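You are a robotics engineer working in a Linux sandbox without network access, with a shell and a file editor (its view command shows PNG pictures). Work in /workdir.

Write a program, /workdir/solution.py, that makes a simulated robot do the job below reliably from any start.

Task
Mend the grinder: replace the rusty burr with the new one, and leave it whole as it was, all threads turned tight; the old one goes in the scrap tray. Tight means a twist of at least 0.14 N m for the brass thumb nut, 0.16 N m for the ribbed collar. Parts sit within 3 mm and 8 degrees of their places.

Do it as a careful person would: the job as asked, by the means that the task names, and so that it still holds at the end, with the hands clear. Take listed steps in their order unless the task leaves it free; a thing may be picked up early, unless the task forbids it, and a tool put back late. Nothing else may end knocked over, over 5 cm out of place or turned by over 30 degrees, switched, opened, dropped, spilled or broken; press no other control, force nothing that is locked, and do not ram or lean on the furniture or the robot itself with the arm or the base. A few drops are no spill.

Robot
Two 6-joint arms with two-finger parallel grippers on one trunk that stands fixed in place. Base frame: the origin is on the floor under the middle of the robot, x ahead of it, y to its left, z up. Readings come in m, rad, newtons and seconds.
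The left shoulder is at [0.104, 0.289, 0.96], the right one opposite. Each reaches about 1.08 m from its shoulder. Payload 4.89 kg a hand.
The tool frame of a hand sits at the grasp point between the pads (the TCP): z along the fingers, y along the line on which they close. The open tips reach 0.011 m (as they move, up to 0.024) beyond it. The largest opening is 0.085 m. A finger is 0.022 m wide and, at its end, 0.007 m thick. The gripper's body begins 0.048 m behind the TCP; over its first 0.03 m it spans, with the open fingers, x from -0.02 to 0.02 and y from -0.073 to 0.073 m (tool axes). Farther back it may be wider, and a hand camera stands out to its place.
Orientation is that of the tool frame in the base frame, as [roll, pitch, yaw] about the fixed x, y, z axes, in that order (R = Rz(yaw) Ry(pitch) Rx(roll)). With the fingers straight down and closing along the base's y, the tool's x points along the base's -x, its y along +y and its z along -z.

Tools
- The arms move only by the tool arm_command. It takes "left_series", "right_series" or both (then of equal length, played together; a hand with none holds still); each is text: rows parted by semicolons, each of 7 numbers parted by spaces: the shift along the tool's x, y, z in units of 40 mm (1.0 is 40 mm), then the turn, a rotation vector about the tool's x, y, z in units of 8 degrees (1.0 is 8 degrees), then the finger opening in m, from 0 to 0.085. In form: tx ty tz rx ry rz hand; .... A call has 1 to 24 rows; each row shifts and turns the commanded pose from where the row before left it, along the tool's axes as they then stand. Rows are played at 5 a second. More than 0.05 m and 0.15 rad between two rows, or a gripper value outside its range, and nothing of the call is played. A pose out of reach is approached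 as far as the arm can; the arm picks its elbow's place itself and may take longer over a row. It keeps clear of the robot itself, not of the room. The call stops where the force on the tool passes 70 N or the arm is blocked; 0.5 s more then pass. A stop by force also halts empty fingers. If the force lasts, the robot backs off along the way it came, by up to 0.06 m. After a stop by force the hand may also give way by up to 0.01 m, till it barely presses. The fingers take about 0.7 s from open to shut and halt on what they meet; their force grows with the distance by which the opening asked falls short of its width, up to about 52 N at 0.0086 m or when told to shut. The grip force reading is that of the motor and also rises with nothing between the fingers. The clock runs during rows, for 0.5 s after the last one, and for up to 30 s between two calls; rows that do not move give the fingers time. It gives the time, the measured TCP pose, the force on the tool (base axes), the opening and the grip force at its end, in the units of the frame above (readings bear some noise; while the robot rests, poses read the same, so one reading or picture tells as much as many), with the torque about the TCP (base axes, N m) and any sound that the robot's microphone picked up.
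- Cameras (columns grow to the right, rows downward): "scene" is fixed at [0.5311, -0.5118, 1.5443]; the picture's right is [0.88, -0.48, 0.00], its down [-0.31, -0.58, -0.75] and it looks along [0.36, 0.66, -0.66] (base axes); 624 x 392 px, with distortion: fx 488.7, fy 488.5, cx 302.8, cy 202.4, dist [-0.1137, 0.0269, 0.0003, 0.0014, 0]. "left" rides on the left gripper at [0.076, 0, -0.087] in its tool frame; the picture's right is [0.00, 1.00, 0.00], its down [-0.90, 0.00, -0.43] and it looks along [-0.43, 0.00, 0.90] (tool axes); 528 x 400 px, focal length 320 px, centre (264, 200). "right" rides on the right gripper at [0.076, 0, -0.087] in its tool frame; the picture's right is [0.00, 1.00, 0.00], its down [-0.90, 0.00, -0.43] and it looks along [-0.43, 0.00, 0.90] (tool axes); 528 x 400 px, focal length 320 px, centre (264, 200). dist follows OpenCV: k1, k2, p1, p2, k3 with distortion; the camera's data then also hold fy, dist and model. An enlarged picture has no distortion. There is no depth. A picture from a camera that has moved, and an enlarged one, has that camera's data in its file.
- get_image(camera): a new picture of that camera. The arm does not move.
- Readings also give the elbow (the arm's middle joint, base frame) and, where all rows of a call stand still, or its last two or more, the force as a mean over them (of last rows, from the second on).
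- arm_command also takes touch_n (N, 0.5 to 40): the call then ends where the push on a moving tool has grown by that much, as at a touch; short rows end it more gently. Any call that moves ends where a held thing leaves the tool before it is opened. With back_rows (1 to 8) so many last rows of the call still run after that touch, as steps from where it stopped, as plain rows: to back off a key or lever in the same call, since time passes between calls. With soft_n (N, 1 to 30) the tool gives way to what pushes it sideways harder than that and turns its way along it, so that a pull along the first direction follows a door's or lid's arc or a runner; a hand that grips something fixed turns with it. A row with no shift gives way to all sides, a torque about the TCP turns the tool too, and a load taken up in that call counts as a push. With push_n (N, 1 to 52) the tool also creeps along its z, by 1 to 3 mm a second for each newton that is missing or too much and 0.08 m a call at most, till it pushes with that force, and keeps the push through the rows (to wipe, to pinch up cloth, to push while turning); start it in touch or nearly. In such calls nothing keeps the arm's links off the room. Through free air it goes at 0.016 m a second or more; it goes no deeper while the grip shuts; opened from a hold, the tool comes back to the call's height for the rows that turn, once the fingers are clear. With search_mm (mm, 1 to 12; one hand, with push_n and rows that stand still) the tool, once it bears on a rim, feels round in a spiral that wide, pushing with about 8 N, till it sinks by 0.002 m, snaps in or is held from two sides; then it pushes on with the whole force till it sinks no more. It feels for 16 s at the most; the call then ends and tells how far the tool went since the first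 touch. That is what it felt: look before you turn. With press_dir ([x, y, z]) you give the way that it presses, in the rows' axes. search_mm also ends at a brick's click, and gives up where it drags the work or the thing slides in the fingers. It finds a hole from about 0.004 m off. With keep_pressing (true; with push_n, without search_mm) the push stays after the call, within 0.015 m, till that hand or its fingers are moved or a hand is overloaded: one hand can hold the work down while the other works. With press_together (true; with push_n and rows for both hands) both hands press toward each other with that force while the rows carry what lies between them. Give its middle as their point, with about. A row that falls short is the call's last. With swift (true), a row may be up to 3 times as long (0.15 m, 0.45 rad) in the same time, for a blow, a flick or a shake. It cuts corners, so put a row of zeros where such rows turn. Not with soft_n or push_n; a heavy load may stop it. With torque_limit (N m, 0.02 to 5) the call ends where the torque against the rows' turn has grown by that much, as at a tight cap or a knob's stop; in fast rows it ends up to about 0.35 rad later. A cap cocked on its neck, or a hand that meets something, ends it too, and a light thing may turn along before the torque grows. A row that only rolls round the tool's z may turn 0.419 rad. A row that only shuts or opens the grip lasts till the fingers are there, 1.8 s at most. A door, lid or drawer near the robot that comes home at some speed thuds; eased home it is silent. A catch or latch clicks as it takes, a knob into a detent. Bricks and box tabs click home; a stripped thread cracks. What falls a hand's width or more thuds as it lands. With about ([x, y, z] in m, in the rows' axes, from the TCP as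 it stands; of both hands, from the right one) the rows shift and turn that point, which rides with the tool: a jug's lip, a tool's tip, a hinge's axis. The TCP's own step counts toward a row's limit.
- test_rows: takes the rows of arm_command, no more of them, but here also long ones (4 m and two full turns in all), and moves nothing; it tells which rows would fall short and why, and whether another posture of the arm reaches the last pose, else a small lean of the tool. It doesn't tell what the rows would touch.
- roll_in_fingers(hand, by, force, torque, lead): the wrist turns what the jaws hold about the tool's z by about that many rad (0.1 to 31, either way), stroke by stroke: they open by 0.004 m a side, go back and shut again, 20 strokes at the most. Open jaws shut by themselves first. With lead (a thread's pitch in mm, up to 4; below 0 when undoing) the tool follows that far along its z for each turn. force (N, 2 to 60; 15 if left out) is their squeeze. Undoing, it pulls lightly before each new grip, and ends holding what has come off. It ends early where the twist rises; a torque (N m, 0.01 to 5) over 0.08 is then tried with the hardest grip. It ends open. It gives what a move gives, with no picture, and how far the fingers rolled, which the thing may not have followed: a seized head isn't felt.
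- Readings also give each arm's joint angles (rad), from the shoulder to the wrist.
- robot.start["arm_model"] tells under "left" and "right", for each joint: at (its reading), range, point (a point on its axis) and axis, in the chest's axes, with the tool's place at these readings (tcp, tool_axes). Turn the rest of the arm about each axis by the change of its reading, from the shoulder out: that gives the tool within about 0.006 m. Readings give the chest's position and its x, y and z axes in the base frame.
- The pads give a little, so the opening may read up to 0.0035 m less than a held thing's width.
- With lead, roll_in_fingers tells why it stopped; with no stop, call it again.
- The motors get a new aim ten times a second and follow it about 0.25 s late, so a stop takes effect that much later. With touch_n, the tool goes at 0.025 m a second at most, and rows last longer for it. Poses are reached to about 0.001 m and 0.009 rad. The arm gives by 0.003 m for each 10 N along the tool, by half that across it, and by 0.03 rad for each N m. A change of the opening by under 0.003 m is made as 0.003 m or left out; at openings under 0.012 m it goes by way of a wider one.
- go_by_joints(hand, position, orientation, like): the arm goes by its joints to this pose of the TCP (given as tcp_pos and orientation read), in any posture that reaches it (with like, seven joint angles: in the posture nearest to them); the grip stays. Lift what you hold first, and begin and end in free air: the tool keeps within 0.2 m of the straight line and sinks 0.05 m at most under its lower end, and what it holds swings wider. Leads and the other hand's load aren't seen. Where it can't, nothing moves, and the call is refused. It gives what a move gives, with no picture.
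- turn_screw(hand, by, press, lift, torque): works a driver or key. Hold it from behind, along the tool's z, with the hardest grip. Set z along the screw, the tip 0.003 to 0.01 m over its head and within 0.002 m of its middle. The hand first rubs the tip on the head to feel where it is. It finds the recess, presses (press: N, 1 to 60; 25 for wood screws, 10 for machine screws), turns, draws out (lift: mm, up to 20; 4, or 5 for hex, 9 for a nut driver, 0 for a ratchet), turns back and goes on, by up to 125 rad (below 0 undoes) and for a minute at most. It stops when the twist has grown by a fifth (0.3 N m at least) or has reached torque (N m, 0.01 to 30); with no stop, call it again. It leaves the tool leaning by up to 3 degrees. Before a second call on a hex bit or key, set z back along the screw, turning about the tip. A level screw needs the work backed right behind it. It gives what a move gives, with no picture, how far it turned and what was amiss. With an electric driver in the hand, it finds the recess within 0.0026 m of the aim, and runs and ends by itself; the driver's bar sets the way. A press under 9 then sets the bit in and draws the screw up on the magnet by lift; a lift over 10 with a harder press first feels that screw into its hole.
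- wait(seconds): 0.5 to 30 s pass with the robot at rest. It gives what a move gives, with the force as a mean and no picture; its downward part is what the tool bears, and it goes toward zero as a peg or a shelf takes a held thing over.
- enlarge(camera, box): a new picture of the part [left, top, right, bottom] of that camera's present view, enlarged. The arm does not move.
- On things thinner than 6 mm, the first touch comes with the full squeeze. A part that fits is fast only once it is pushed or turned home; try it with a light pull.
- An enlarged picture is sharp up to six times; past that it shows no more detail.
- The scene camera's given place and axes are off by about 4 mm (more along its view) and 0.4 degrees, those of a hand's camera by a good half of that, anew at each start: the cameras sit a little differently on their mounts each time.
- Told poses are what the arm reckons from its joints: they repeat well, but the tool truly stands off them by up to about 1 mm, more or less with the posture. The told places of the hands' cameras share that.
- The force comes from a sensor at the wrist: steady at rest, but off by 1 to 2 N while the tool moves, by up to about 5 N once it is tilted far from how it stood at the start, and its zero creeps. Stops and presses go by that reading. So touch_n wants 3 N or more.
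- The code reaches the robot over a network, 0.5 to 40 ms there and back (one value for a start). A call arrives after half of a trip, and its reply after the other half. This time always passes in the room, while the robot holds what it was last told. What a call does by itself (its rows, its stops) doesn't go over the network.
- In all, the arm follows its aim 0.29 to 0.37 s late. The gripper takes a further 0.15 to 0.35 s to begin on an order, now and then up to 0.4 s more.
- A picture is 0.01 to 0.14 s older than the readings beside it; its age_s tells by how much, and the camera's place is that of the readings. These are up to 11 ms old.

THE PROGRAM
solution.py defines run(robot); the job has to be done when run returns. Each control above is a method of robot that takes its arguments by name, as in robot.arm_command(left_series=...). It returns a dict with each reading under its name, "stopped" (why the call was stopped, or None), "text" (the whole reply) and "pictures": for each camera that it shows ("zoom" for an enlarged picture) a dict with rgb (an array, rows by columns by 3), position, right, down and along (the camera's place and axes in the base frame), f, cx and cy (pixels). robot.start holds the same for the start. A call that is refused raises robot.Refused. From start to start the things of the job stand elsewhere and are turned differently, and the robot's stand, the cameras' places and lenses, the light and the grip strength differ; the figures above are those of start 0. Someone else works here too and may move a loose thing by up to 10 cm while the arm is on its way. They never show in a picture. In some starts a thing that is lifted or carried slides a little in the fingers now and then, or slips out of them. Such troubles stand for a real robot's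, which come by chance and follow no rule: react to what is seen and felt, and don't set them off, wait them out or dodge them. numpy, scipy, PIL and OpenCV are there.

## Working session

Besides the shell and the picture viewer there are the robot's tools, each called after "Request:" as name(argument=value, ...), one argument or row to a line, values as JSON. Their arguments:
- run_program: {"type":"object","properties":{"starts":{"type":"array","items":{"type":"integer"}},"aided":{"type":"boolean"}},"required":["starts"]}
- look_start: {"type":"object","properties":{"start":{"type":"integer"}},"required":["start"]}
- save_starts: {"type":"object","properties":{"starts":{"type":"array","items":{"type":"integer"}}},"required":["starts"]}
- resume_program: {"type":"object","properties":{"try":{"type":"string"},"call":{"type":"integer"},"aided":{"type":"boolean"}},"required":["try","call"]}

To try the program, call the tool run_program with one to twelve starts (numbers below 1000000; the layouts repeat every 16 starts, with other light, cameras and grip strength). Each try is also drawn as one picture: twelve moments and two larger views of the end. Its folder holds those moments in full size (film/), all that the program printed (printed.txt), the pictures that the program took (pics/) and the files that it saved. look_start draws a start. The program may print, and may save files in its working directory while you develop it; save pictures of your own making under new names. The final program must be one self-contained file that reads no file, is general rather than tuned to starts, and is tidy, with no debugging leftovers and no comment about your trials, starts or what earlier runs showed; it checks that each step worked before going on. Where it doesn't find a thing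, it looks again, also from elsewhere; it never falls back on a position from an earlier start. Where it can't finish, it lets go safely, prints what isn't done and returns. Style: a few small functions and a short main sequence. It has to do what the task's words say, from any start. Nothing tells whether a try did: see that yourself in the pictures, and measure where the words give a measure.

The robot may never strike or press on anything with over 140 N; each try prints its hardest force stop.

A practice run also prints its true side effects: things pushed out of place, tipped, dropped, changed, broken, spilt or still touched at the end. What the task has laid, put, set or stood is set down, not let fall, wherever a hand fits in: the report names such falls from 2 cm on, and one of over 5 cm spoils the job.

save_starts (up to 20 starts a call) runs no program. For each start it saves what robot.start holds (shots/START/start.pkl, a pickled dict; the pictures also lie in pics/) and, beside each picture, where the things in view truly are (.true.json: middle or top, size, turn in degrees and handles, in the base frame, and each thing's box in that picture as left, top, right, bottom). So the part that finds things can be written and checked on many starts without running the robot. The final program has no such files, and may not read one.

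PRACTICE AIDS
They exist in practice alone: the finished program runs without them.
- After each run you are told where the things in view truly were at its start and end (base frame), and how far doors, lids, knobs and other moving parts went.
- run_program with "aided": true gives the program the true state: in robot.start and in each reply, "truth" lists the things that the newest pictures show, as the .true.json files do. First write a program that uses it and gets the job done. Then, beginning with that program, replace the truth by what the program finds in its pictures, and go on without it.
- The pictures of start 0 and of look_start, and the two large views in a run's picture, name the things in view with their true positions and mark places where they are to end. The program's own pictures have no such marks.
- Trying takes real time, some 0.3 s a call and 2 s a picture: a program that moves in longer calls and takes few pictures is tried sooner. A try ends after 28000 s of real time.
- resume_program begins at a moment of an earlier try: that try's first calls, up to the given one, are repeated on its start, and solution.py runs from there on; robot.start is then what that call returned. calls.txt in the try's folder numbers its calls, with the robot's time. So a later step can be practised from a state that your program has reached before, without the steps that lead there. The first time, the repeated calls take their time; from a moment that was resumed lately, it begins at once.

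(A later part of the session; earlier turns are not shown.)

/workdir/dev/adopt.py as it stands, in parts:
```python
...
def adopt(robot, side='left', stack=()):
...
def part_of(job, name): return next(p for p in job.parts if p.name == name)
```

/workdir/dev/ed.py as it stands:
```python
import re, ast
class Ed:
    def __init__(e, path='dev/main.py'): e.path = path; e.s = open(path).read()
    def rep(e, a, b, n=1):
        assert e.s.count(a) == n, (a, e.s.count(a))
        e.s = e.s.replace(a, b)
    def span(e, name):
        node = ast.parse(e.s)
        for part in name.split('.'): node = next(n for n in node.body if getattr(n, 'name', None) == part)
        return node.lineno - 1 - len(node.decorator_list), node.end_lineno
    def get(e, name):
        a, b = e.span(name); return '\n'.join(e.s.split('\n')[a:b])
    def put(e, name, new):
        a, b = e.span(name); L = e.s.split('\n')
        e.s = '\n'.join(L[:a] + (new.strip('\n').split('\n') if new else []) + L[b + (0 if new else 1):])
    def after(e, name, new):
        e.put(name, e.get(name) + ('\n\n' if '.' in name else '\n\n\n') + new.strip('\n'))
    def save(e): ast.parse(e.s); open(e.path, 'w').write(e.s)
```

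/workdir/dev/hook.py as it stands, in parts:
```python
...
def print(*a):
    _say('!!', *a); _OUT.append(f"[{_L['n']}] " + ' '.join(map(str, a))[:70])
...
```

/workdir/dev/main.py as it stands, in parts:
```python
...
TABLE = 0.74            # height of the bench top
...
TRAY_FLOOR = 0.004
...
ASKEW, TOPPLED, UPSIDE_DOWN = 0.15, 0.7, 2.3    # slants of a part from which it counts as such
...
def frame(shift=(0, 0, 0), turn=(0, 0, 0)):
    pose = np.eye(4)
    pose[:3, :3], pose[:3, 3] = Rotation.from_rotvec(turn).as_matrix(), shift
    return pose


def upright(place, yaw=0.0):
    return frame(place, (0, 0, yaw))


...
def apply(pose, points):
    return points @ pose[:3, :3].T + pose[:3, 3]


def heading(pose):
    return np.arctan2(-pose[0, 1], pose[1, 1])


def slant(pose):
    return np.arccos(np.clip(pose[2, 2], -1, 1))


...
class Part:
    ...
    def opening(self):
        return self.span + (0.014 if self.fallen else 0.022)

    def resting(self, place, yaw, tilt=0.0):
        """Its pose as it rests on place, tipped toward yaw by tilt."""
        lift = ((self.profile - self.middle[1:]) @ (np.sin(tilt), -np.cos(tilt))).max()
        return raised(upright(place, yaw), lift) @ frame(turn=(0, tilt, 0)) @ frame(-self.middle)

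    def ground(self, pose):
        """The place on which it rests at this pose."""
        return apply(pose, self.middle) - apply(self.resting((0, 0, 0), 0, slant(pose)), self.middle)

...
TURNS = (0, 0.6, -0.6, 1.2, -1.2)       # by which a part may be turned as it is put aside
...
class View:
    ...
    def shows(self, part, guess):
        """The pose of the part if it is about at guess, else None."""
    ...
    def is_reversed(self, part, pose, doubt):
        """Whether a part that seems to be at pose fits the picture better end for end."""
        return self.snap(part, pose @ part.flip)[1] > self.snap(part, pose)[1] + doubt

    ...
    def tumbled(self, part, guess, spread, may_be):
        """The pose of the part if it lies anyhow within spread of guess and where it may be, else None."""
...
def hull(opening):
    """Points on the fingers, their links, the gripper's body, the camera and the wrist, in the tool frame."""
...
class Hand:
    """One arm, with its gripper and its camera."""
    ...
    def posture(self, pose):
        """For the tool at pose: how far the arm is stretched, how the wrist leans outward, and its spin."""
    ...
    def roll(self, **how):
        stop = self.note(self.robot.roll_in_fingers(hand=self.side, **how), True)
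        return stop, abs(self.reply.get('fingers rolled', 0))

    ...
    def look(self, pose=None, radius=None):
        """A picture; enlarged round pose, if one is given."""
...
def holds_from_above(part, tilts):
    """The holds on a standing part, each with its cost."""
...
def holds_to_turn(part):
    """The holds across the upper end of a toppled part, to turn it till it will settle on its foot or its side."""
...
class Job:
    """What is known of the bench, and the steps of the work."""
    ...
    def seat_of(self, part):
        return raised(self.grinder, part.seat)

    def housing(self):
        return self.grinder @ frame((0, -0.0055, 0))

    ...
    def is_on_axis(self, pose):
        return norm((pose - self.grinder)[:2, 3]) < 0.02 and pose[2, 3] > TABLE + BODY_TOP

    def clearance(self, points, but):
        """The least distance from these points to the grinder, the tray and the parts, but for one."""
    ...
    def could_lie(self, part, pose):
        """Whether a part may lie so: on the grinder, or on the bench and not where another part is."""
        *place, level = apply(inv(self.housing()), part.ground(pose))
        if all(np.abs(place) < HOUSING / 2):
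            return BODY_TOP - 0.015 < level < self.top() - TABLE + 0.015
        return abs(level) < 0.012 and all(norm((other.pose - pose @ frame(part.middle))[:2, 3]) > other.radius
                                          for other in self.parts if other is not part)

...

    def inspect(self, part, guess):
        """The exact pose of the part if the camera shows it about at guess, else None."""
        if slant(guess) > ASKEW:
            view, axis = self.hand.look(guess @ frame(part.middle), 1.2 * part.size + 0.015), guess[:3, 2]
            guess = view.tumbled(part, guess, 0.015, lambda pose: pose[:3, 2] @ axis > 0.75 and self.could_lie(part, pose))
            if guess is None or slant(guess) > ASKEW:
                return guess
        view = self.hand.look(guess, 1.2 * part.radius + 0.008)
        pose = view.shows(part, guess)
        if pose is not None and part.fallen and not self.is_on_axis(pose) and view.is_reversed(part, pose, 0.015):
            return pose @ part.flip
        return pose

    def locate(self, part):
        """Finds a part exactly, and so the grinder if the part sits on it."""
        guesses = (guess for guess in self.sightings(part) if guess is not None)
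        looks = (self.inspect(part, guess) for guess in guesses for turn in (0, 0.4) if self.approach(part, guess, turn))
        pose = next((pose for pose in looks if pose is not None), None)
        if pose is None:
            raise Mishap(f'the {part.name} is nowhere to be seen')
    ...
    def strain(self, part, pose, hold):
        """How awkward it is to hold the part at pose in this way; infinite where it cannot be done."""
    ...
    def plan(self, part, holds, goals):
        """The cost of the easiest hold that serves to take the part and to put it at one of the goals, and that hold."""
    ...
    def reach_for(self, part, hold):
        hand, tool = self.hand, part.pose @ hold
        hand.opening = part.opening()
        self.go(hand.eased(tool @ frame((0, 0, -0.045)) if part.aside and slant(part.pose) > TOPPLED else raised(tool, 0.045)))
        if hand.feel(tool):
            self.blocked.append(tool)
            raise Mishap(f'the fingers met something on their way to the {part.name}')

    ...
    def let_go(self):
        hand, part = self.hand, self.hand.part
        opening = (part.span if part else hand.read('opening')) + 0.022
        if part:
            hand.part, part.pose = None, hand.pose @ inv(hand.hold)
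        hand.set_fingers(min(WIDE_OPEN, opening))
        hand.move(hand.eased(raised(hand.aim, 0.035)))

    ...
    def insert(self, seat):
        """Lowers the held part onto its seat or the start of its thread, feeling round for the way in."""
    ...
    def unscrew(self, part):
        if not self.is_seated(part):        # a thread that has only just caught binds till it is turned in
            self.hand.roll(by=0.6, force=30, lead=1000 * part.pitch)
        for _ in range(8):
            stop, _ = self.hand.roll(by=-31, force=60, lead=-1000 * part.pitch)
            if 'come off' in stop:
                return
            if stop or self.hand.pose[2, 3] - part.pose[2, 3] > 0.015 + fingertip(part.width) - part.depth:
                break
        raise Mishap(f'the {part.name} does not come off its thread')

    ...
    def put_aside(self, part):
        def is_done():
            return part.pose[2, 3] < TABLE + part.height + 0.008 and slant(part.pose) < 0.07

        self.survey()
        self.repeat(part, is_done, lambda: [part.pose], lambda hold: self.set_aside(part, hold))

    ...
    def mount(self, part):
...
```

View /workdir/dev/o.png

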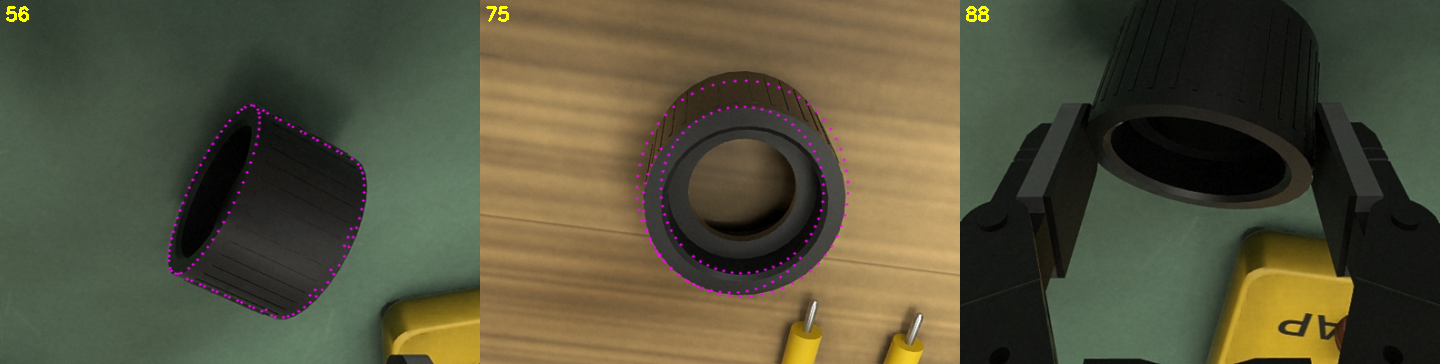

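```bash
cd /workdir; cat > /tmp/e.py <<'EOF'
import sys; sys.path.insert(0, 'dev')
from ed import Ed
e = Ed()
e.put('Job.inspect', '''
    def inspect(self, part, guess):
        """The exact pose of the part if the camera shows it about at guess, else None."""
        lying, axis = None, guess[:3, 2]
        if slant(guess) > ASKEW:
            view = self.hand.look(guess @ frame(part.middle), 1.2 * part.size + 0.015)
            lying = view.tumbled(part, guess, 0.015, lambda pose: pose[:3, 2] @ axis > 0.75 and self.could_lie(part, pose))
            guess = guess if lying is None else lying
            if slant(guess) > TOPPLED:
                return lying
            guess = part.resting(part.ground(guess), heading(guess))
        view = self.hand.look(guess, 1.2 * part.radius + 0.008)
        pose = view.shows(part, guess)
        if pose is None:
            return lying if lying is not None and slant(lying) > ASKEW else None
        if part.fallen and not self.is_on_axis(pose) and view.is_reversed(part, pose, 0.015):
            return pose @ part.flip
        return pose
''')
e.rep("self.hand.roll(by=0.6, force=30, lead=1000 * part.pitch)", "self.hand.roll(by=0.6, force=30, lead=1000 * part.pitch, torque=part.twist)")
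e.save()
EOF
python3 /tmp/e.py; cat > dev/exp_right.py <<'EOF'
def _run(robot):
    job = adopt(robot)
    job.stack = [job.neck] + [part_of(job, n) for n in ('new burr', 'thumb nut', 'ring burr', 'collar')]
    for p in job.parts: p.seat += 0.002
    for p in job.stack: p.pose = job.seat_of(p)
    for p in job.parts:
        if p.name in ('hopper',): p.fallen = True
    for name in ('hopper', 'lid'):
        try: job.mount(part_of(job, name))
        except Mishap as m: print('STOPPED', m); break
    c = part_of(job, 'lid'); job.put_aside(c); c = part_of(job, 'hopper'); job.put_aside(c)
    c = part_of(job, 'collar'); job.locate(c); job.reach_for(c, job.plan(c, holds_from_above(c, [0]), [c.pose])[1])
    job.hand.roll(by=0.6, force=30, lead=2, torque=c.twist); job.let_go()
EOF
cat dev/main.py dev/hook.py dev/adopt.py dev/exp_right.py > solution.py
```

```text
(no output)
```

Request:
resume_program(
  try="runs/037_start49",
  call=618,
  aided=true,
)

```text
start 49: the program ran to its end; ended at 1658 s after 136 calls; force stops 0; side effects: none; picture: runs/038_start49/film.png
truly, at the start (base frame, m): coffee grinder middle [0.848, 0.271, 0.808], turned -83.0 degrees; new burr middle [0.803, 0.032, 0.755], turned 155.0 degrees; bean hopper middle [0.853, 0.272, 0.899], turned -83.0 degrees; hopper lid middle [0.853, 0.272, 0.941], turned -83.0 degrees; ribbed collar middle [0.853, 0.272, 0.857], turned -83.0 degrees; scrap top [0.913, 0.081, 0.744], turned -109.0 degrees
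truly, at the end (base frame, m): coffee grinder middle [0.848, 0.271, 0.808], turned -84.0 degrees; new burr middle [0.853, 0.272, 0.85], turned 96.0 degrees; ring burr middle [0.852, 0.272, 0.847], turned -84.0 degrees; bean hopper middle [0.711, 0.282, 0.775], turned 165.0 degrees; hopper lid middle [0.732, 0.153, 0.754], turned 20.0 degrees; brass thumb nut middle [0.853, 0.272, 0.872], turned -140.0 degrees; ribbed collar middle [0.853, 0.272, 0.858], turned -7.0 degrees; rusty burr middle [0.912, 0.081, 0.759], turned -109.0 degrees; scrap top [0.913, 0.081, 0.744], turned -109.0 degrees; scrap tray middle [0.913, 0.081, 0.751], turned -109.0 degrees; yellow plug middle [0.836, 0.565, 0.746], turned -90.0 degrees; grinder leaflet middle [1.165, 0.08, 0.873], turned -91.0 degrees; yellow plug middle [0.836, 0.605, 0.746], turned -90.0 degrees; yellow lead middle [0.969, 0.585, 0.742]; purple plug middle [0.836, 0.64, 0.746], turned -90.0 degrees; purple lead middle [0.969, 0.66, 0.742]
truly, parts that move: spares box lid flap turns from 90 (shut) to 0 (open) degrees: 0 at the start, 0 to 0 on the way, 0 at the end; spares box left lid wing turns from 90 (shut) to 0 (open) degrees: 0 at the start, 0 to 0 on the way, 0 at the end
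0 drops 0 slips
```

```bash
cd /workdir; head -70 runs/038_start49/log.txt | cut -c1-230
```

```text
[10 1472s] calibrate left True [ 1.34  2.02 -5.65]
[12 1474s] ===== mount hopper
[15 1478s]     no hopper [666. 295. 782.] share 0.26
[17 1480s]     no hopper [666. 295. 782.] share 0.22
[20 1483s]     searching 0 hopper ([0.666, 0.295, 0.775], [0.712, 0.839], 'tilt', 63, 'yaw', 4.0)
[21 1483s]     no hopper [698.26 161.27 810.  ] share 0.45
[33 1490s]     tumbled 0.1 hopper [666.37 294.68 775.86] tilt 65 axis 103 share 0.54
[36 1494s]     tumbled 0.015 hopper [667.37 295.89 775.92] tilt 65 axis 103 share 0.61
[36 1494s] located hopper [660.14 326.88 790.5 ] sl 65.4 share 0.61 vs expected [-5.86 31.88  8.5 ] err [1.37 0.89 0.92] yaw 102.6 true 4.0 tilt 63  G -83.4
[39 1498s]   rescue hopper slant 65 -> 0 span 5.0 tool tilt 65 in part 0 spin -0.99
[43 1508s]   took hopper tilt 65 op 0.004 ff 44.5
[48 1519s]   lower gap 1.2 F [-1.0, -0.3, 1.8]
[52 1524s] located hopper [762.7   12.32 811.7 ] sl 0.2 share 0.97 vs expected [-0.17  0.4   0.47] err [0.7  0.32 1.7 ] yaw 34.0 true -76.0 tilt 0  G -83.4
[55 1531s]   took hopper tilt 0 op 0.004 ff 44.7
[58 1536s] located collar [852.8  272.13 878.86] sl 0.2 share 0.95 vs expected [-0.66  0.45  0.46] err [-0.2   0.13  2.86] yaw -83.4 true -5.0 tilt 0 SEATED G -83.4
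[61 1541s]   hold hopper in tool [  0.14 -40.    -0.8 ] changed [ 0.    0.   -0.34] turn 0.0 share 0.68 op 0.004 ff 44.8
[63 1544s]   lower gap -0.1 F [-0.6, -0.5, 1.4]
[64 1546s]   press 3 off [ 0.44 -0.21 -0.12] F [-0.4, -0.2, 3.4] 
[68 1551s] located hopper [852.76 272.7  935.85] sl 0.1 share 1.00 vs expected [-0.48  0.79 -0.03] err [-0.24  0.7   1.85] yaw -83.3 true 165.0 tilt 0 SEATED G -83.4
[68 1551s] ===== mount lid
[71 1555s] located lid [733.58 152.04 750.78] sl 0.5 share 1.00 vs expected [0.58 0.04 2.28] err [  0.58   0.04 -17.22] yaw -83.4 true -14.0 tilt 0  G -83.4
[74 1562s]   took lid tilt 0 op 0.0227 ff 48.8
[77 1566s] located hopper [852.92 272.82 935.88] sl 0.2 share 0.79 vs expected [0.16 0.12 0.03] err [-0.08  0.82  1.88] yaw -83.3 true 165.0 tilt 0 SEATED G -83.4
[80 1569s]   hold lid in tool [-0.62 -0.   25.52] changed [0.   0.   0.19] turn 0.0 share 0.67 op 0.0227 ff 48.5
[82 1572s]   lower gap 0.5 F [-0.6, -0.6, 0.9]
[83 1574s]   press 3 off [-0.46 -0.1   0.49] F [-0.3, -1.1, 3.0] 
[87 1578s] located lid [851.83 272.59 937.56] sl 0.9 share 1.00 vs expected [-0.63 -0.13 -0.43] err [ -0.17   0.59 -17.44] yaw -83.5 true -14.0 tilt 0 SEATED G -83.4
[87 1578s] ===== put_aside lid
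[92 1584s] located lid [851.8  272.62 937.4 ] sl 1.0 share 1.00 vs expected [-0.02  0.03 -0.1 ] err [ -0.2    0.62 -17.6 ] yaw -83.6 true -14.0 tilt 0 SEATED G -83.6
[96 1593s]   took lid tilt 0 op 0.0227 ff 48.6
[101 1599s]   hold lid in tool [ 0.07 -0.   25.5 ] changed [-0.    0.   -0.24] turn 0.0 share 0.82 op 0.0227 ff 48.7
[103 1602s]   lower gap 2.3 F [-0.3, -0.3, 1.8]
[107 1607s] located lid [732.74 153.27 750.69] sl 0.4 share 1.00 vs expected [ 0.27  0.54 -0.15] err [  0.74   0.27 -17.31] yaw -49.0 true 20.0 tilt 0  G -83.6
[107 1607s] ===== put_aside hopper
[113 1615s] located hopper [853.09 272.66 935.78] sl 0.2 share 0.99 vs expected [ 1.28  0.04 -0.22] err [0.09 0.66 1.78] yaw -83.2 true 165.0 tilt 0 SEATED G -83.2
[117 1622s]   took hopper tilt 0 op 0.0036 ff 44.4
[122 1628s]   hold hopper in tool [  0.15 -40.    -1.58] changed [-0.    0.   -0.33] turn 0.0 share 0.73 op 0.0036 ff 44.2
[124 1631s]   lower gap 2.1 F [-0.9, -0.2, 1.3]
[128 1635s] located hopper [711.5  282.63 812.05] sl 0.3 share 0.66 vs expected [-0.67  0.08 -0.04] err [0.5  0.63 2.05] yaw -83.4 true 165.0 tilt 0  G -83.2
[131 1638s] located collar [852.88 272.36 878.97] sl 0.2 share 0.96 vs expected [-0.21 -0.3   0.57] err [-0.12  0.36  2.97] yaw -83.2 true -5.0 tilt 0 SEATED G -83.2
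[134 1656s]   roll 0.6 rolled 0.0 z 0.8755 F [-0.6, -0.1, 0.2] the twist at the wrist rose to the torque asked for
[136 1658s] end; cpu 10
```

```bash
cd /workdir; cp dev/main.py dev/main_038.py; cat dev/main.py dev/hook.py dev/inject.py > solution.py
```

```text
(no output)
```

Request:
run_program(
  starts=[0,2,5,7,1,3],
  aided=true,
)

```text
start 0: the program ran to its end; ended at 2253 s after 1245 calls; force stops 0; side effects: cg lid on the floor; cg worn was dropped, not set down; picture: runs/039_start0/film.png
truly, at the start (base frame, m): coffee grinder middle [0.891, 0.194, 0.808], turned -70.0 degrees; new burr middle [0.739, -0.005, 0.755], turned -120.0 degrees; bean hopper middle [0.896, 0.196, 0.899], turned -70.0 degrees; hopper lid middle [0.896, 0.196, 0.941], turned -70.0 degrees; ribbed collar middle [0.896, 0.196, 0.857], turned -70.0 degrees; scrap top [0.878, -0.025, 0.744], turned -46.0 degrees
truly, at the end (base frame, m): coffee grinder middle [0.891, 0.194, 0.808], turned -70.0 degrees; bean hopper middle [0.896, 0.195, 0.899], turned -63.0 degrees; hopper lid middle [0.446, 0.236, 0.014], turned -17.0 degrees; ribbed collar middle [0.896, 0.196, 0.858], turned 84.0 degrees; rusty burr middle [0.853, -0.011, 0.759], turned -84.0 degrees; scrap top [0.878, -0.025, 0.744], turned -46.0 degrees
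truly, parts that move: spares box lid flap turns from 90 (shut) to 0 (open) degrees: 0 at the start, 0 to 0 on the way, 0 at the end; spares box left lid wing turns from 90 (shut) to 0 (open) degrees: 0 at the start, 0 to 0 on the way, 0 at the end; spares box lid turns from 90 (shut) to 0 (open) degrees: 0 at the start, 0 to 0 on the way, 0 at the end; spares box right lid wing turns from 90 (shut) to 0 (open) degrees: 0 at the start, 0 to 0 on the way, 0 at the end
6 drops 6 slips [438] the fingers did not close on the lid | [540] the fingers did not close on the lid | [554] the fingers did not close on the lid | ... | [1073] the fingers did not close on the lid | [1244] Stopped: the lid is nowhere to be seen. Not done: fit the lid, check t

start 2: the program ran to its end; ended at 765 s after 346 calls; force stops 0; side effects: none; picture: runs/039_start2/film.png
truly, at the start (base frame, m): coffee grinder middle [0.798, 0.004, 0.808], turned -94.0 degrees; new burr middle [0.957, -0.079, 0.755], turned 21.0 degrees; bean hopper middle [0.803, 0.004, 0.899], turned -94.0 degrees; hopper lid middle [0.803, 0.004, 0.941], turned -94.0 degrees; ribbed collar middle [0.803, 0.004, 0.857], turned -94.0 degrees; scrap top [0.94, -0.2, 0.744], turned -90.0 degrees; yellow carton middle [0.765, -0.345, 0.749], turned -86.0 degrees; green tape roll middle [0.847, -0.345, 0.749], turned -90.0 degrees; spares box left lid wing middle [0.78, -0.557, 0.741], turned to 0.0 degrees (shut 90.0, open 0.0)
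truly, at the end (base frame, m): coffee grinder middle [0.798, 0.004, 0.808], turned -94.0 degrees; new burr middle [0.803, 0.004, 0.85], turned -4.0 degrees; ring burr middle [0.841, -0.243, 0.752], turned -133.0 degrees; bean hopper middle [0.751, 0.134, 0.775], turned -96.0 degrees; hopper lid middle [0.792, -0.145, 0.754], turned -26.0 degrees; brass thumb nut middle [0.732, 0.397, 0.751], turned -128.0 degrees; ribbed collar middle [0.752, -0.256, 0.758], turned -93.0 degrees; rusty burr middle [0.938, -0.201, 0.759], turned -82.0 degrees; scrap top [0.94, -0.2, 0.744], turned -90.0 degrees
truly, parts that move: spares box left lid wing turns from 90 (shut) to 0 (open) degrees: 0 at the start, 0 to 0 on the way, 0 at the end; spares box lid flap turns from 90 (shut) to 0 (open) degrees: 0 at the start, 0 to 0 on the way, 0 at the end; spares box lid turns from 90 (shut) to 0 (open) degrees: 0 at the start, 0 to 0 on the way, 0 at the end
2 drops 3 slips [155] the fingers did not close on the new burr | [254] the fingers cannot get at the thumb nut | [264] the fingers cannot get at the thumb nut | ... | [337] the fingers cannot get at the thumb nut | [344] Stopped: giving up on the thumb nut. Not done: fit the thumb nut, fit

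start 5: the program ran to its end; ended at 652 s after 279 calls; force stops 0; side effects: cg worn was dropped, not set down; picture: runs/039_start5/film.png
truly, at the start (base frame, m): coffee grinder middle [0.813, 0.127, 0.808], turned -120.0 degrees; new burr middle [0.894, -0.015, 0.755], turned 9.0 degrees; bean hopper middle [0.817, 0.124, 0.899], turned -120.0 degrees; hopper lid middle [0.817, 0.124, 0.941], turned -120.0 degrees; ribbed collar middle [0.817, 0.124, 0.857], turned -120.0 degrees; scrap top [0.808, -0.121, 0.744], turned 104.0 degrees
truly, at the end (base frame, m): coffee grinder middle [0.813, 0.127, 0.808], turned -120.0 degrees; new burr middle [0.845, 0.062, 0.847], turned -44.0 degrees; ring burr middle [0.785, 0.405, 0.752], turned -86.0 degrees; bean hopper middle [0.698, 0.212, 0.775], turned -119.0 degrees; hopper lid middle [0.728, 0.015, 0.754], turned -51.0 degrees; brass thumb nut middle [0.947, 0.254, 0.747], turned -118.0 degrees; ribbed collar middle [0.765, 0.238, 0.758], turned -43.0 degrees; rusty burr middle [0.79, -0.111, 0.759], turned -127.0 degrees; scrap top [0.808, -0.121, 0.744], turned 104.0 degrees
truly, parts that move: spares box lid flap turns from 90 (shut) to 0 (open) degrees: 0 at the start, 0 to 0 on the way, 0 at the end; spares box left lid wing turns from 90 (shut) to 0 (open) degrees: 0 at the start, 0 to 0 on the way, 0 at the end; spares box lid turns from 90 (shut) to 0 (open) degrees: 0 at the start, 0 to 0 on the way, 0 at the end
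4 drops 4 slips [226] the fingers cannot get at the new burr | [234] the fingers cannot get at the new burr | [242] the fingers cannot get at the new burr | ... | [272] the fingers cannot get at the new burr | [278] Stopped: giving up on the new burr. Not done: fit the new burr, fit th

start 7: the program ran to its end; ended at 2196 s after 1290 calls; force stops 0; side effects: none; picture: runs/039_start7/film.png
truly, at the start (base frame, m): coffee grinder middle [0.823, 0.256, 0.808], turned -112.0 degrees; new burr middle [0.63, -0.073, 0.755], turned 139.0 degrees; bean hopper middle [0.828, 0.254, 0.899], turned -112.0 degrees; hopper lid middle [0.828, 0.254, 0.941], turned -112.0 degrees; ribbed collar middle [0.828, 0.254, 0.857], turned -112.0 degrees; scrap top [0.722, -0.004, 0.744], turned -92.0 degrees; yellow carton middle [0.665, -0.145, 0.749], turned -86.0 degrees; scrap tray middle [0.722, -0.004, 0.751], turned -92.0 degrees
truly, at the end (base frame, m): coffee grinder middle [0.824, 0.256, 0.808], turned -112.0 degrees; new burr middle [0.828, 0.253, 0.85], turned 157.0 degrees; ring burr middle [0.829, 0.254, 0.847], turned -113.0 degrees; bean hopper middle [0.707, 0.175, 0.783], turned -7.0 degrees; hopper lid middle [0.681, 0.163, 0.754], turned -73.0 degrees; brass thumb nut middle [0.828, 0.254, 0.872], turned -69.0 degrees; ribbed collar middle [0.828, 0.254, 0.858], turned -21.0 degrees; rusty burr middle [0.718, -0.003, 0.759], turned -136.0 degrees; scrap top [0.722, -0.004, 0.744], turned -92.0 degrees
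truly, parts that move: spares box lid flap turns from 90 (shut) to 0 (open) degrees: 0 at the start, 0 to 0 on the way, 0 at the end; spares box left lid wing turns from 90 (shut) to 0 (open) degrees: 0 at the start, 0 to 0 on the way, 0 at the end; spares box lid turns from 90 (shut) to 0 (open) degrees: 0 at the start, 0 to 0 on the way, 0 at the end; spares box right lid wing turns from 90 (shut) to 0 (open) degrees: 0 at the start, 0 to 0 on the way, 0 at the end; spares box left back ear turns from 90 (shut) to 0 (open) degrees: 0 at the start, 0 to 0 on the way, 0 at the end
4 drops 4 slips [161] the fingers met something on their way to the new burr | [470] the hopper is nowhere to be seen | [506] the fingers did not close on the hopper | ... | [1285] the hopper is nowhere to be seen | [1289] Stopped: giving up on the hopper. Not done: fit the hopper, fit the li

start 1: the program ran to its end; ended at 1096 s after 525 calls; force stops 0; side effects: none; picture: runs/039_start1/film.png
truly, at the start (base frame, m): coffee grinder middle [0.848, 0.271, 0.808], turned -83.0 degrees; new burr middle [0.803, 0.032, 0.755], turned 155.0 degrees; bean hopper middle [0.853, 0.271, 0.899], turned -83.0 degrees; hopper lid middle [0.853, 0.271, 0.941], turned -83.0 degrees; ribbed collar middle [0.853, 0.271, 0.857], turned -83.0 degrees; scrap top [0.913, 0.081, 0.744], turned -109.0 degrees; yellow plug middle [0.836, 0.565, 0.746], turned -90.0 degrees; yellow plug middle [0.836, 0.605, 0.746], turned -90.0 degrees
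truly, at the end (base frame, m): coffee grinder middle [0.848, 0.271, 0.808], turned -83.0 degrees; new burr middle [0.761, 0.112, 0.752], turned 59.0 degrees; ring burr middle [0.702, 0.042, 0.752], turned -93.0 degrees; bean hopper middle [0.712, 0.282, 0.775], turned -84.0 degrees; hopper lid middle [0.716, 0.161, 0.754], turned -27.0 degrees; brass thumb nut middle [0.842, 0.389, 0.747], turned 151.0 degrees; ribbed collar middle [0.732, 0.522, 0.758], turned -48.0 degrees; rusty burr middle [0.913, 0.083, 0.759], turned -108.0 degrees; scrap top [0.913, 0.081, 0.744], turned -109.0 degrees
truly, parts that move: spares box lid flap turns from 90 (shut) to 0 (open) degrees: 0 at the start, 0 to 0 on the way, 0 at the end; spares box lid turns from 90 (shut) to 0 (open) degrees: 0 at the start, 0 to 0 on the way, 0 at the end; spares box left lid wing turns from 90 (shut) to 0 (open) degrees: 0 at the start, 0 to 0 on the way, 0 at the end; spares box right lid wing turns from 90 (shut) to 0 (open) degrees: 0 at the start, 0 to 0 on the way, 0 at the end
3 drops 5 slips [459] the fingers met something on their way to the new burr | [473] the fingers did not close on the new burr | [484] the fingers met something on their way to the new burr | ... | [517] the fingers met something on their way to the new burr | [523] Stopped: giving up on the new burr. Not done: fit the new burr, fit th

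start 3: the program ran to its end; ended at 1538 s after 1280 calls; force stops 0; side effects: cg hopper on the floor; picture: runs/039_start3/film.png
truly, at the start (base frame, m): coffee grinder middle [0.646, 0.035, 0.808], turned -115.0 degrees; new burr middle [0.785, 0.119, 0.755], turned 25.0 degrees; bean hopper middle [0.651, 0.032, 0.899], turned -115.0 degrees; hopper lid middle [0.651, 0.032, 0.941], turned -115.0 degrees; ribbed collar middle [0.651, 0.032, 0.857], turned -115.0 degrees; scrap top [0.79, -0.15, 0.744], turned -90.0 degrees
truly, at the end (base frame, m): coffee grinder middle [0.646, 0.035, 0.808], turned -115.0 degrees; new burr middle [0.785, 0.119, 0.755], turned 25.0 degrees; ring burr middle [0.651, 0.032, 0.847], turned -115.0 degrees; hopper lid middle [0.641, -0.148, 0.754], turned -115.0 degrees; brass thumb nut middle [0.651, 0.032, 0.872], turned -115.0 degrees; ribbed collar middle [0.651, 0.032, 0.857], turned -115.0 degrees; rusty burr middle [0.651, 0.032, 0.85], turned -115.0 degrees; scrap top [0.79, -0.15, 0.744], turned -90.0 degrees
truly, parts that move: spares box lid flap turns from 90 (shut) to 0 (open) degrees: 0 at the start, 0 to 0 on the way, 0 at the end; spares box left lid wing turns from 90 (shut) to 0 (open) degrees: 0 at the start, 0 to 0 on the way, 0 at the end; spares box lid turns from 90 (shut) to 0 (open) degrees: 0 at the start, 0 to 0 on the way, 0 at the end; spares box right lid wing turns from 90 (shut) to 0 (open) degrees: 0 at the start, 0 to 0 on the way, 0 at the end
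1 drops 1 slips [209] the hopper is nowhere to be seen | [361] the hopper is nowhere to be seen | [513] the hopper is nowhere to be seen | ... | [1141] the hopper is nowhere to be seen | [1279] Stopped: giving up on the hopper. Not done: take off the hopper, take
```

```bash
cd /workdir; F='DROP|!!|rescue|tumbled|=====|searching'; for s in 2 5; do echo "#### $s"; grep -E "$F|located (thumb|new|rusty)" runs/039_start$s/log.txt | grep -v "not tumbled" | awk '/DROP|slipped/{p=1} p' | head -42 | cut -c1-200; done
```

```text
#### 2
[99 243s] INJECTED DROP ring burr [0.843, -0.2366, 0.8036]
[99 243s] !! the ring burr slipped out of the fingers
[103 247s] ===== put_aside thumb nut
[109 256s] located thumb nut [802.77   4.08 880.06] sl 0.5 share 0.93 vs expected [-0.15 -0.04  1.06] err [-0.23  0.08  1.06] yaw -94.0 true -94.0 tilt 0 SEATED G -94.0
[127 480s] located thumb nut [641.93 283.36 755.2 ] sl 0.1 share 0.99 vs expected [ 0.05 -0.28  0.66] err [-0.07  0.36  1.2 ] yaw -93.7 true -94.0 tilt 0  G -94.0
[127 480s] ===== scrap rusty burr
[132 488s] located rusty burr [802.91   3.96 866.03] sl 0.4 share 0.84 vs expected [ 0.14 -0.12  1.03] err [-0.09 -0.04  1.03] yaw 175.4 true -94.0 tilt 0 SEATED G -94.0
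[148 510s] located rusty burr [ 937.7  -201.43  774.69] sl 0.3 share 1.00 vs expected [-0.14 -0.5   0.58] err [-0.3  -0.43  0.69] yaw -171.9 true -82.0 tilt 0  G -94.0
[148 510s] ===== mount new burr
[152 514s] located new burr [956.4  -78.49 770.81] sl 0.1 share 1.00 vs expected [-0.27  0.05  0.26] err [-0.6   0.51  0.81] yaw -158.9 true 21.0 tilt 0  G -94.0
[155 519s] !! the fingers did not close on the new burr
[165 530s]     searching 0 new burr ([1.008, -0.056, 0.755], [0.74, 0.77], 'tilt', 0, 'yaw', 26.0)
[171 535s] located new burr [1007.32  -55.33  770.62] sl 0.0 share 1.00 vs expected [50.92 23.16 -0.19] err [-0.68  0.67  0.62] yaw -154.3 true 26.0 tilt 0  G -94.0
[177 546s] INJECTED DROP new burr [0.8168, 0.0119, 0.9557]
[177 546s] !! the new burr slipped out of the fingers
[182 553s]     searching 0 new burr ([0.87, -0.003, 0.85], [0.835, 0.865], 'tilt', 0, 'yaw', 18.0)
[192 558s] located new burr [869.82  -3.36 865.58] sl 0.2 share 0.88 vs expected [ 47.47 -18.48  95.58] err [-0.18 -0.36  0.58] yaw -161.8 true 18.0 tilt 0  G -94.0
[208 578s] located new burr [803.27   4.   866.28] sl 0.4 share 0.84 vs expected [ 0.24 -0.39  0.73] err [ 0.27 -0.    1.28] yaw 175.5 true -4.0 tilt 0 SEATED G -94.6
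[208 578s] ===== mount thumb nut
[211 582s] located thumb nut [641.93 283.37 754.89] sl 0.2 share 0.98 vs expected [ 0.01  0.01 -0.31] err [-0.07  0.37  0.89] yaw -93.7 true -94.0 tilt 0  G -94.6
[215 590s] !! the thumb nut slipped out of the fingers
[225 602s]     searching 0 thumb nut ([0.732, 0.397, 0.751], [0.739, 0.762], 'tilt', 90, 'yaw', -128.0)
[246 624s]     tumbled 0.1 thumb nut [733.78 394.73 751.49] tilt 81 axis -43 share 0.66
[251 633s]     tumbled 0.015 thumb nut [732.1  398.08 750.53] tilt 90 axis -38 share 0.76
[251 633s] located thumb nut [737.61 393.77 750.5 ] sl 90.2 share 0.76 vs expected [ 94.64 109.51  -3.5 ] err [ 0.1   1.08 -0.47] yaw -38.0 true -128.0 tilt 90  G -94.6
[254 638s] !! the fingers cannot get at the thumb nut
[261 647s]     tumbled 0.015 thumb nut [731.79 398.31 750.53] tilt 90 axis 142 share 0.86
[261 647s] located thumb nut [726.28 402.63 750.55] sl 89.8 share 0.86 vs expected [-11.33   8.86   0.05] err [-0.21  1.31 -0.47] yaw -38.1 true -128.0 tilt 90  G -94.2
[264 652s] !! the fingers cannot get at the thumb nut
[274 666s]     searching 0 thumb nut ([0.732, 0.397, 0.751], [0.739, 0.762], 'tilt', 90, 'yaw', -128.0)
[289 673s]     tumbled 0.1 thumb nut [733.22 396.47 750.72] tilt 92 axis 141 share 0.86
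[294 684s]     tumbled 0.015 thumb nut [731.88 397.88 750.53] tilt 90 axis 142 share 0.80
[294 684s] located thumb nut [726.37 402.19 750.56] sl 89.7 share 0.80 vs expected [ 0.08 -0.44  0.01] err [-0.12  0.88 -0.47] yaw 142.0 true -128.0 tilt 90  G -94.2
[297 689s] !! the fingers cannot get at the thumb nut
[304 698s]     tumbled 0.015 thumb nut [732.02 398.11 750.51] tilt 90 axis 142 share 0.75
[304 698s] located thumb nut [726.5  402.43 750.53] sl 89.9 share 0.75 vs expected [ 0.13  0.24 -0.04] err [ 0.02  1.11 -0.49] yaw 142.0 true -128.0 tilt 90  G -94.2
[307 704s] !! the fingers cannot get at the thumb nut
[314 712s]     tumbled 0.015 thumb nut [731.66 398.18 750.52] tilt 90 axis 142 share 0.79
[314 712s] located thumb nut [726.15 402.49 750.54] sl 89.9 share 0.79 vs expected [-0.36  0.07  0.01] err [-0.34  1.18 -0.48] yaw 142.0 true -128.0 tilt 90  G -94.0
[317 718s] !! the fingers cannot get at the thumb nut
[324 728s]     tumbled 0.015 thumb nut [731.92 398.15 750.52] tilt 90 axis 142 share 0.75
[324 728s] located thumb nut [726.41 402.46 750.53] sl 89.9 share 0.75 vs expected [ 0.26 -0.03 -0.  ] err [-0.08  1.15 -0.48] yaw 142.0 true -128.0 tilt 90  G -94.0
#### 5
[54 72s] INJECTED DROP hopper [0.7161, 0.2535, 0.8331]
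[54 72s] !! the hopper slipped out of the fingers
[58 76s] ===== put_aside collar
[73 203s] INJECTED DROP collar [0.7857, 0.2783, 0.9651]
[73 203s] !! the collar slipped out of the fingers
[83 216s]     searching 0 collar ([0.765, 0.238, 0.758], [0.74, 0.777], 'tilt', 0, 'yaw', -43.0)
[98 222s]     tumbled 0.1 collar [763.31 238.48 758.66] tilt 0 axis 164 share 0.49
[101 228s] ===== put_aside ring burr
[121 258s] ===== put_aside thumb nut
[127 267s] located thumb nut [817.03 124.9  878.95] sl 0.5 share 0.93 vs expected [-0.29  0.01 -0.05] err [ 0.03  0.9  -0.05] yaw -120.6 true -120.0 tilt 0 SEATED G -120.6
[145 492s] located thumb nut [946.59 254.76 753.59] sl 0.5 share 0.97 vs expected [-0.5   0.1   0.46] err [-0.41  0.76 -0.41] yaw -120.4 true -118.0 tilt 0  G -120.6
[145 492s] ===== scrap rusty burr
[150 498s] located rusty burr [817.   124.86 864.96] sl 0.0 share 0.91 vs expected [-0.03 -0.04 -0.04] err [-0.    0.86 -0.04] yaw 149.4 true -120.0 tilt 0 SEATED G -120.6
[159 514s] INJECTED DROP rusty burr [0.8028, -0.1184, 0.8084]
[159 514s] !! the rusty burr slipped out of the fingers
[169 525s]     searching 0 rusty burr ([0.79, -0.111, 0.759], [0.744, 0.774], 'tilt', 0, 'yaw', -127.0)
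[184 531s]     tumbled 0.1 rusty burr [ 790.38 -110.43  755.12] tilt 1 axis -38 share 0.67
[187 537s] located rusty burr [ 790.07 -110.3   772.97] sl 0.2 share 0.81 vs expected [-15.02   8.7    2.97] err [ 0.07  0.7  -1.03] yaw 143.3 true -127.0 tilt 0  G -120.6
[187 537s] ===== mount new burr
[191 541s] located new burr [893.83 -14.53 769.62] sl 0.1 share 1.00 vs expected [ 0.06 -0.19  0.37] err [-0.17  0.47 -0.38] yaw -171.2 true 9.0 tilt 0  G -120.6
[198 554s] INJECTED DROP new burr [0.8317, 0.1188, 0.9515]
[198 554s] !! the new burr slipped out of the fingers
[203 560s]     searching 0 new burr ([0.845, 0.062, 0.847], [0.83, 0.863], 'tilt', 101, 'yaw', -44.0)
[220 570s]     tumbled 0.1 new burr [843.25  62.95 848.6 ] tilt 101 axis -19 share 0.60
[224 577s]     tumbled 0.015 new burr [845.03  62.07 846.59] tilt 101 axis -20 share 0.64
[224 577s] located new burr [858.83  57.   843.62] sl 101.4 share 0.64 vs expected [ 23.6  -60.43  73.62] err [ 0.03  0.07 -0.41] yaw -20.1 true -44.0 tilt 101  G -120.6
[226 581s] !! the fingers cannot get at the new burr
[232 587s]     tumbled 0.015 new burr [845.09  62.04 846.56] tilt 101 axis -20 share 0.66
[232 587s] located new burr [858.89  56.95 843.61] sl 101.3 share 0.66 vs expected [ 0.05 -0.05 -0.01] err [ 0.09  0.04 -0.44] yaw -20.2 true -44.0 tilt 101  G -120.6
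[234 591s] !! the fingers cannot get at the new burr
[240 598s]     tumbled 0.015 new burr [845.17  62.3  846.48] tilt 101 axis -20 share 0.68
[240 598s] located new burr [858.97  57.24 843.51] sl 101.4 share 0.68 vs expected [ 0.08  0.29 -0.1 ] err [ 0.17  0.3  -0.52] yaw -20.2 true -44.0 tilt 101  G -120.6
[242 601s] !! the fingers cannot get at the new burr
[248 608s]     tumbled 0.015 new burr [845.24  62.23 846.61] tilt 101 axis -20 share 0.64
[248 608s] located new burr [859.04  57.15 843.63] sl 101.5 share 0.64 vs expected [ 0.07 -0.09  0.11] err [ 0.24  0.23 -0.39] yaw -20.2 true -44.0 tilt 101  G -120.6
[250 611s] !! the fingers cannot get at the new burr
[256 618s]     tumbled 0.015 new burr [845.3   62.3  846.59] tilt 101 axis -20 share 0.68
[256 618s] located new burr [859.09  57.2  843.61] sl 101.5 share 0.68 vs expected [ 0.05  0.05 -0.02] err [ 0.3   0.3  -0.41] yaw -20.3 true -44.0 tilt 101  G -120.6
[258 621s] !! the fingers cannot get at the new burr
[264 628s]     tumbled 0.015 new burr [845.13  62.04 846.68] tilt 101 axis -20 share 0.64
[264 628s] located new burr [858.92  56.96 843.7 ] sl 101.4 share 0.64 vs expected [-0.16 -0.25  0.1 ] err [ 0.13  0.04 -0.32] yaw -20.2 true -44.0 tilt 101  G -120.6
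[266 632s] !! the fingers cannot get at the new burr
```

```bash
cd /workdir; cat > dev/fake.py <<'EOF'
import sys; sys.path.insert(0, 'dev')
from main import *
np.set_printoptions(precision=3, suppress=True, linewidth=200)
class R:
    start = {'stopped': None, 'text': '', **{f'{s}_tcp_pos': [0.55, y, 1.15] for s, y in (('left', .45), ('right', -.2))}, **{f'{s}_orientation': [np.pi, 0, np.pi] for s in ('left', 'right')}}
def make(side, g, yaw, tray=None, stack=()):
    job = Job(R); job.hand = Hand(R, side); job.grinder = upright((*g, TABLE), np.radians(yaw))
    job.tray = tray and upright((*tray[:2], TABLE + TRAY_FLOOR), np.radians(tray[2]))
    job.stack = [job.neck] + [p for p in job.parts if p.name in stack]
    for p in job.stack: p.pose = job.seat_of(p)
    return job
def lay(job, name, middle, axis, tilt):
    p = next(p for p in job.parts if p.name == name); p.fallen = True
    p.pose = upright(middle, np.radians(axis)) @ frame(turn=(0, np.radians(tilt), 0)) @ frame(-p.middle); return p
EOF
python3 - <<'EOF'
import sys; sys.path.insert(0, 'dev')
from fake import *
job = make('left', (0.817, 0.1249), -120.6); p = lay(job, 'new burr', (0.845, 0.062, 0.8466), -20, 101.4); hand = job.hand
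print(p.ground(p.pose), apply(inv(job.housing()), p.ground(p.pose)))
for hold, cost in holds_to_turn(p):
    tool = p.pose @ hold
    if tool[2, 2] < -0.8 and cost > -0.3:
        goals = [p.resting((0.845, 0.062, TABLE + 0.25), np.radians(-20) + t, p.tilt) for t in TURNS]
        print('%.2f' % cost, 'z', tool[:3, 2], 'posture', np.array(hand.posture(tool)), 'floor %.4f' % (apply(tool, hull(p.span))[:, 2].min() - p.ground(p.pose)[2]), 'gap %.4f' % job.clearance(apply(tool, hull(p.opening())), p), np.array([job.strain(p, g, hold) for g in goals]))
EOF
```

```text
[0.845 0.062 0.835] [0.04  0.062 0.095]
-0.24 z [-0.524  0.191 -0.83 ] posture [ 0.944 -0.591  0.053] floor 0.0012 gap 0.0025 [0.007 0.052 0.069 0.123 0.143]
-0.24 z [-0.418  0.152 -0.896] posture [ 0.909 -0.46   0.059] floor 0.0023 gap 0.0033 [0.007 0.049 0.066 0.123 0.146]
-0.24 z [-0.304  0.111 -0.946] posture [ 0.873 -0.329  0.064] floor 0.0036 gap 0.0039 [inf inf inf inf inf]
-0.24 z [-0.186  0.068 -0.98 ] posture [ 0.836 -0.198  0.069] floor 0.0049 gap 0.0043 [inf inf inf inf inf]
-0.24 z [-0.064  0.023 -0.998] posture [ 0.799 -0.068  0.073] floor 0.0063 gap 0.0047 [inf inf inf inf inf]
-0.24 z [ 0.059 -0.021 -0.998] posture [0.762 0.063 0.076] floor 0.0063 gap 0.0048 [inf inf inf inf inf]
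-0.24 z [ 0.181 -0.066 -0.981] posture [0.727 0.193 0.078] floor 0.0049 gap 0.0034 [inf inf inf inf inf]
-0.24 z [ 0.3   -0.109 -0.948] posture [0.693 0.324 0.079] floor 0.0036 gap 0.0020 [inf inf inf inf inf]
-0.24 z [ 0.413 -0.15  -0.898] posture [0.663 0.454 0.078] floor 0.0024 gap 0.0007 [inf inf inf inf inf]
-0.24 z [ 0.52  -0.189 -0.833] posture [0.636 0.585 0.075] floor 0.0013 gap -0.0005 [inf inf inf inf inf]
-0.24 z [ 0.52  -0.189 -0.833] posture [ 0.636  0.585 -3.067] floor 0.0013 gap -0.0005 [inf inf inf inf inf]
-0.24 z [ 0.413 -0.15  -0.898] posture [ 0.663  0.454 -3.064] floor 0.0024 gap 0.0007 [inf inf inf inf inf]
-0.24 z [ 0.3   -0.109 -0.948] posture [ 0.693  0.324 -3.063] floor 0.0036 gap 0.0020 [inf inf inf inf inf]
-0.24 z [ 0.181 -0.066 -0.981] posture [ 0.727  0.193 -3.064] floor 0.0049 gap 0.0034 [inf inf inf inf inf]
-0.24 z [ 0.059 -0.021 -0.998] posture [ 0.762  0.063 -3.065] floor 0.0063 gap 0.0048 [  inf   inf 2.282 2.214 0.154]
-0.24 z [-0.064  0.023 -0.998] posture [ 0.799 -0.068 -3.068] floor 0.0063 gap 0.0047 [  inf 2.283 2.27  2.201 0.158]
-0.24 z [-0.186  0.068 -0.98 ] posture [ 0.836 -0.198 -3.072] floor 0.0049 gap 0.0043 [  inf 2.275 2.26  2.195 0.162]
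-0.24 z [-0.304  0.111 -0.946] posture [ 0.873 -0.329 -3.077] floor 0.0036 gap 0.0039 [  inf 2.269 2.253 2.192 0.165]
-0.24 z [-0.418  0.152 -0.896] posture [ 0.909 -0.46  -3.083] floor 0.0023 gap 0.0033 [  inf 2.265 2.248 2.191 0.168]
-0.24 z [-0.524  0.191 -0.83 ] posture [ 0.944 -0.591 -3.088] floor 0.0012 gap 0.0025 [  inf 2.262 2.245 2.191 0.171]
```

```bash
cd /workdir; F='DROP|!!|rescue|tumbled|=====|searching'; for s in 1; do echo "#### $s"; grep -E "$F|located (thumb|new)|lower|press" runs/039_start$s/log.txt | grep -v "not tumbled" | awk '/mount new/{p=1} p' | head -70 | cut -c1-190; done
```

```text
#### 1
[177 551s] ===== mount new burr
[181 555s] located new burr [802.71  31.59 771.51] sl 0.3 share 1.00 vs expected [-0.03 -0.1   0.12] err [-0.29 -0.41  1.51] yaw 155.2 true 155.0 tilt 0  G -82.8
[186 564s] INJECTED DROP new burr [0.8029, 0.0317, 0.9557]
[186 564s] !! the new burr slipped out of the fingers
[196 575s]     searching 0 new burr ([0.821, 0.113, 0.752], [0.733, 0.77], 'tilt', 101, 'yaw', -62.0)
[217 593s]     tumbled 0.1 new burr [ 714.43 -129.82  751.38] tilt 100 axis -176 share 0.57
[225 605s]     tumbled 0.1 new burr [822.48 114.69 751.63] tilt 102 axis -7 share 0.71
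[245 646s]     searching 1 new burr ([0.821, 0.113, 0.752], [0.733, 0.77], 'tilt', 101, 'yaw', -62.0)
[258 653s]     tumbled 0.1 new burr [821.28 115.15 751.65] tilt 102 axis -7 share 0.64
[270 676s]     tumbled 0.1 new burr [ 794.85 -144.79  760.  ] tilt 34 axis -156 share 0.52
[280 688s]     tumbled 0.1 new burr [821.22 114.51 751.69] tilt 102 axis -7 share 0.68
[300 730s]     searching 2 new burr ([0.821, 0.113, 0.752], [0.733, 0.77], 'tilt', 101, 'yaw', -62.0)
[323 757s]     tumbled 0.1 new burr [824.33 113.47 751.5 ] tilt 101 axis -8 share 0.65
[328 765s]     tumbled 0.015 new burr [822.16 112.72 751.57] tilt 101 axis -7 share 0.72
[328 765s] located new burr [836.77 110.97 748.63] sl 101.3 share 0.72 vs expected [ 34.37  79.05 -21.37] err [ 1.16 -0.28 -0.43] yaw -6.9 true -62.0 tilt 101  G -82.8
[331 769s]   rescue new burr slant 101 -> 101 span 30.0 tool tilt 12 in part 90 spin -1.69
[336 780s] !! the new burr slipped out of the fingers
[346 794s]     searching 0 new burr ([0.761, 0.112, 0.752], [0.732, 0.771], 'tilt', 101, 'yaw', 59.0)
[383 852s]     searching 1 new burr ([0.761, 0.112, 0.752], [0.732, 0.771], 'tilt', 101, 'yaw', 59.0)
[398 859s]     tumbled 0.1 new burr [759.5  107.59 751.51] tilt 99 axis 173 share 0.51
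[421 910s]     tumbled 0.1 new burr [1073.04  -33.19  759.47] tilt 57 axis -1 share 0.52
[429 924s]     searching 2 new burr ([0.761, 0.112, 0.752], [0.732, 0.771], 'tilt', 101, 'yaw', 59.0)
[450 944s]     tumbled 0.1 new burr [ 799.25 -139.2   755.65] tilt 175 axis -66 share 0.57
[453 949s]     tumbled 0.015 new burr [ 793.64 -143.08  755.63] tilt 176 axis -59 share 0.64
[453 949s] located new burr [ 794.24 -144.06  740.67] sl 175.6 share 0.64 vs expected [ -43.09 -254.6   -29.33] err [  32.64 -255.08    3.63] yaw -170.8 true 59.0 tilt 101  G -82.8
[456 954s]   rescue new burr slant 176 -> 104 span 27.0 tool tilt 41 in part 135 spin -1.31
[459 965s] !! the fingers met something on their way to the new burr
[465 973s]     tumbled 0.015 new burr [ 794.31 -142.97  755.63] tilt 176 axis -30 share 0.67
[465 973s] located new burr [ 795.31 -143.54  740.67] sl 175.6 share 0.67 vs expected [ 1.09 -1.45  0.  ] err [  33.31 -254.97    3.63] yaw 152.9 true 59.0 tilt 101  G -82.6
[469 979s]   rescue new burr slant 176 -> 104 span 27.0 tool tilt 3 in part 172 spin -0.52
[473 992s] !! the fingers did not close on the new burr
[477 996s]     tumbled 0.015 new burr [ 794.1  -161.79  755.08] tilt 180 axis -7 share 0.69
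[477 996s] located new burr [ 794.23 -161.81  740.08] sl 179.5 share 0.69 vs expected [  1.07 -18.84  -0.6 ] err [  33.1  -273.79    3.08] yaw 94.0 true 59.0 tilt 101  G -82.8
[481 1003s]   rescue new burr slant 180 -> 108 span 27.0 tool tilt 37 in part 142 spin 2.02
[484 1014s] !! the fingers met something on their way to the new burr
[488 1020s]     tumbled 0.015 new burr [ 794.43 -163.99  755.01] tilt 180 axis 67 share 0.63
[488 1020s] located new burr [ 794.44 -163.97  740.01] sl 179.9 share 0.63 vs expected [ 0.45 -2.11 -0.06] err [  33.43 -275.99    3.01] yaw 124.0 true 59.0 tilt 101  G -82.8
[492 1027s]   rescue new burr slant 180 -> 108 span 27.0 tool tilt 37 in part 142 spin 1.12
[495 1037s] !! the fingers met something on their way to the new burr
[499 1042s]     tumbled 0.015 new burr [ 794.24 -164.47  755.02] tilt 180 axis -4 share 0.65
[499 1042s] located new burr [ 794.28 -164.47  740.02] sl 179.9 share 0.65 vs expected [-0.15 -0.5   0.01] err [  33.24 -276.47    3.02] yaw -173.7 true 59.0 tilt 101  G -82.8
[503 1048s]   rescue new burr slant 180 -> 108 span 27.0 tool tilt 37 in part 142 spin -1.13
[506 1058s] !! the fingers met something on their way to the new burr
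[510 1063s]     tumbled 0.015 new burr [ 794.57 -164.95  755.03] tilt 180 axis 57 share 0.65
[510 1063s] located new burr [ 794.6  -164.9   740.03] sl 179.8 share 0.65 vs expected [ 0.39 -0.42  0.01] err [  33.57 -276.95    3.03] yaw 124.1 true 59.0 tilt 101  G -82.8
[514 1069s]   rescue new burr slant 180 -> 108 span 27.0 tool tilt 37 in part 142 spin 2.01
[517 1082s] !! the fingers met something on their way to the new burr
[523 1090s]     tumbled 0.015 new burr [ 793.64 -167.77  755.02] tilt 180 axis -56 share 0.64
[523 1090s] located new burr [ 793.65 -167.79  740.02] sl 179.9 share 0.64 vs expected [-0.86 -2.81 -0.02] err [  32.64 -279.77    3.02] yaw 124.1 true 59.0 tilt 101  G -82.8
[523 1090s] !! Stopped: giving up on the new burr. Not done: fit the new burr, fit the thumb nut, fit the ring burr, fit the collar, fit the hopper, fit the lid, check the scrap tray
```

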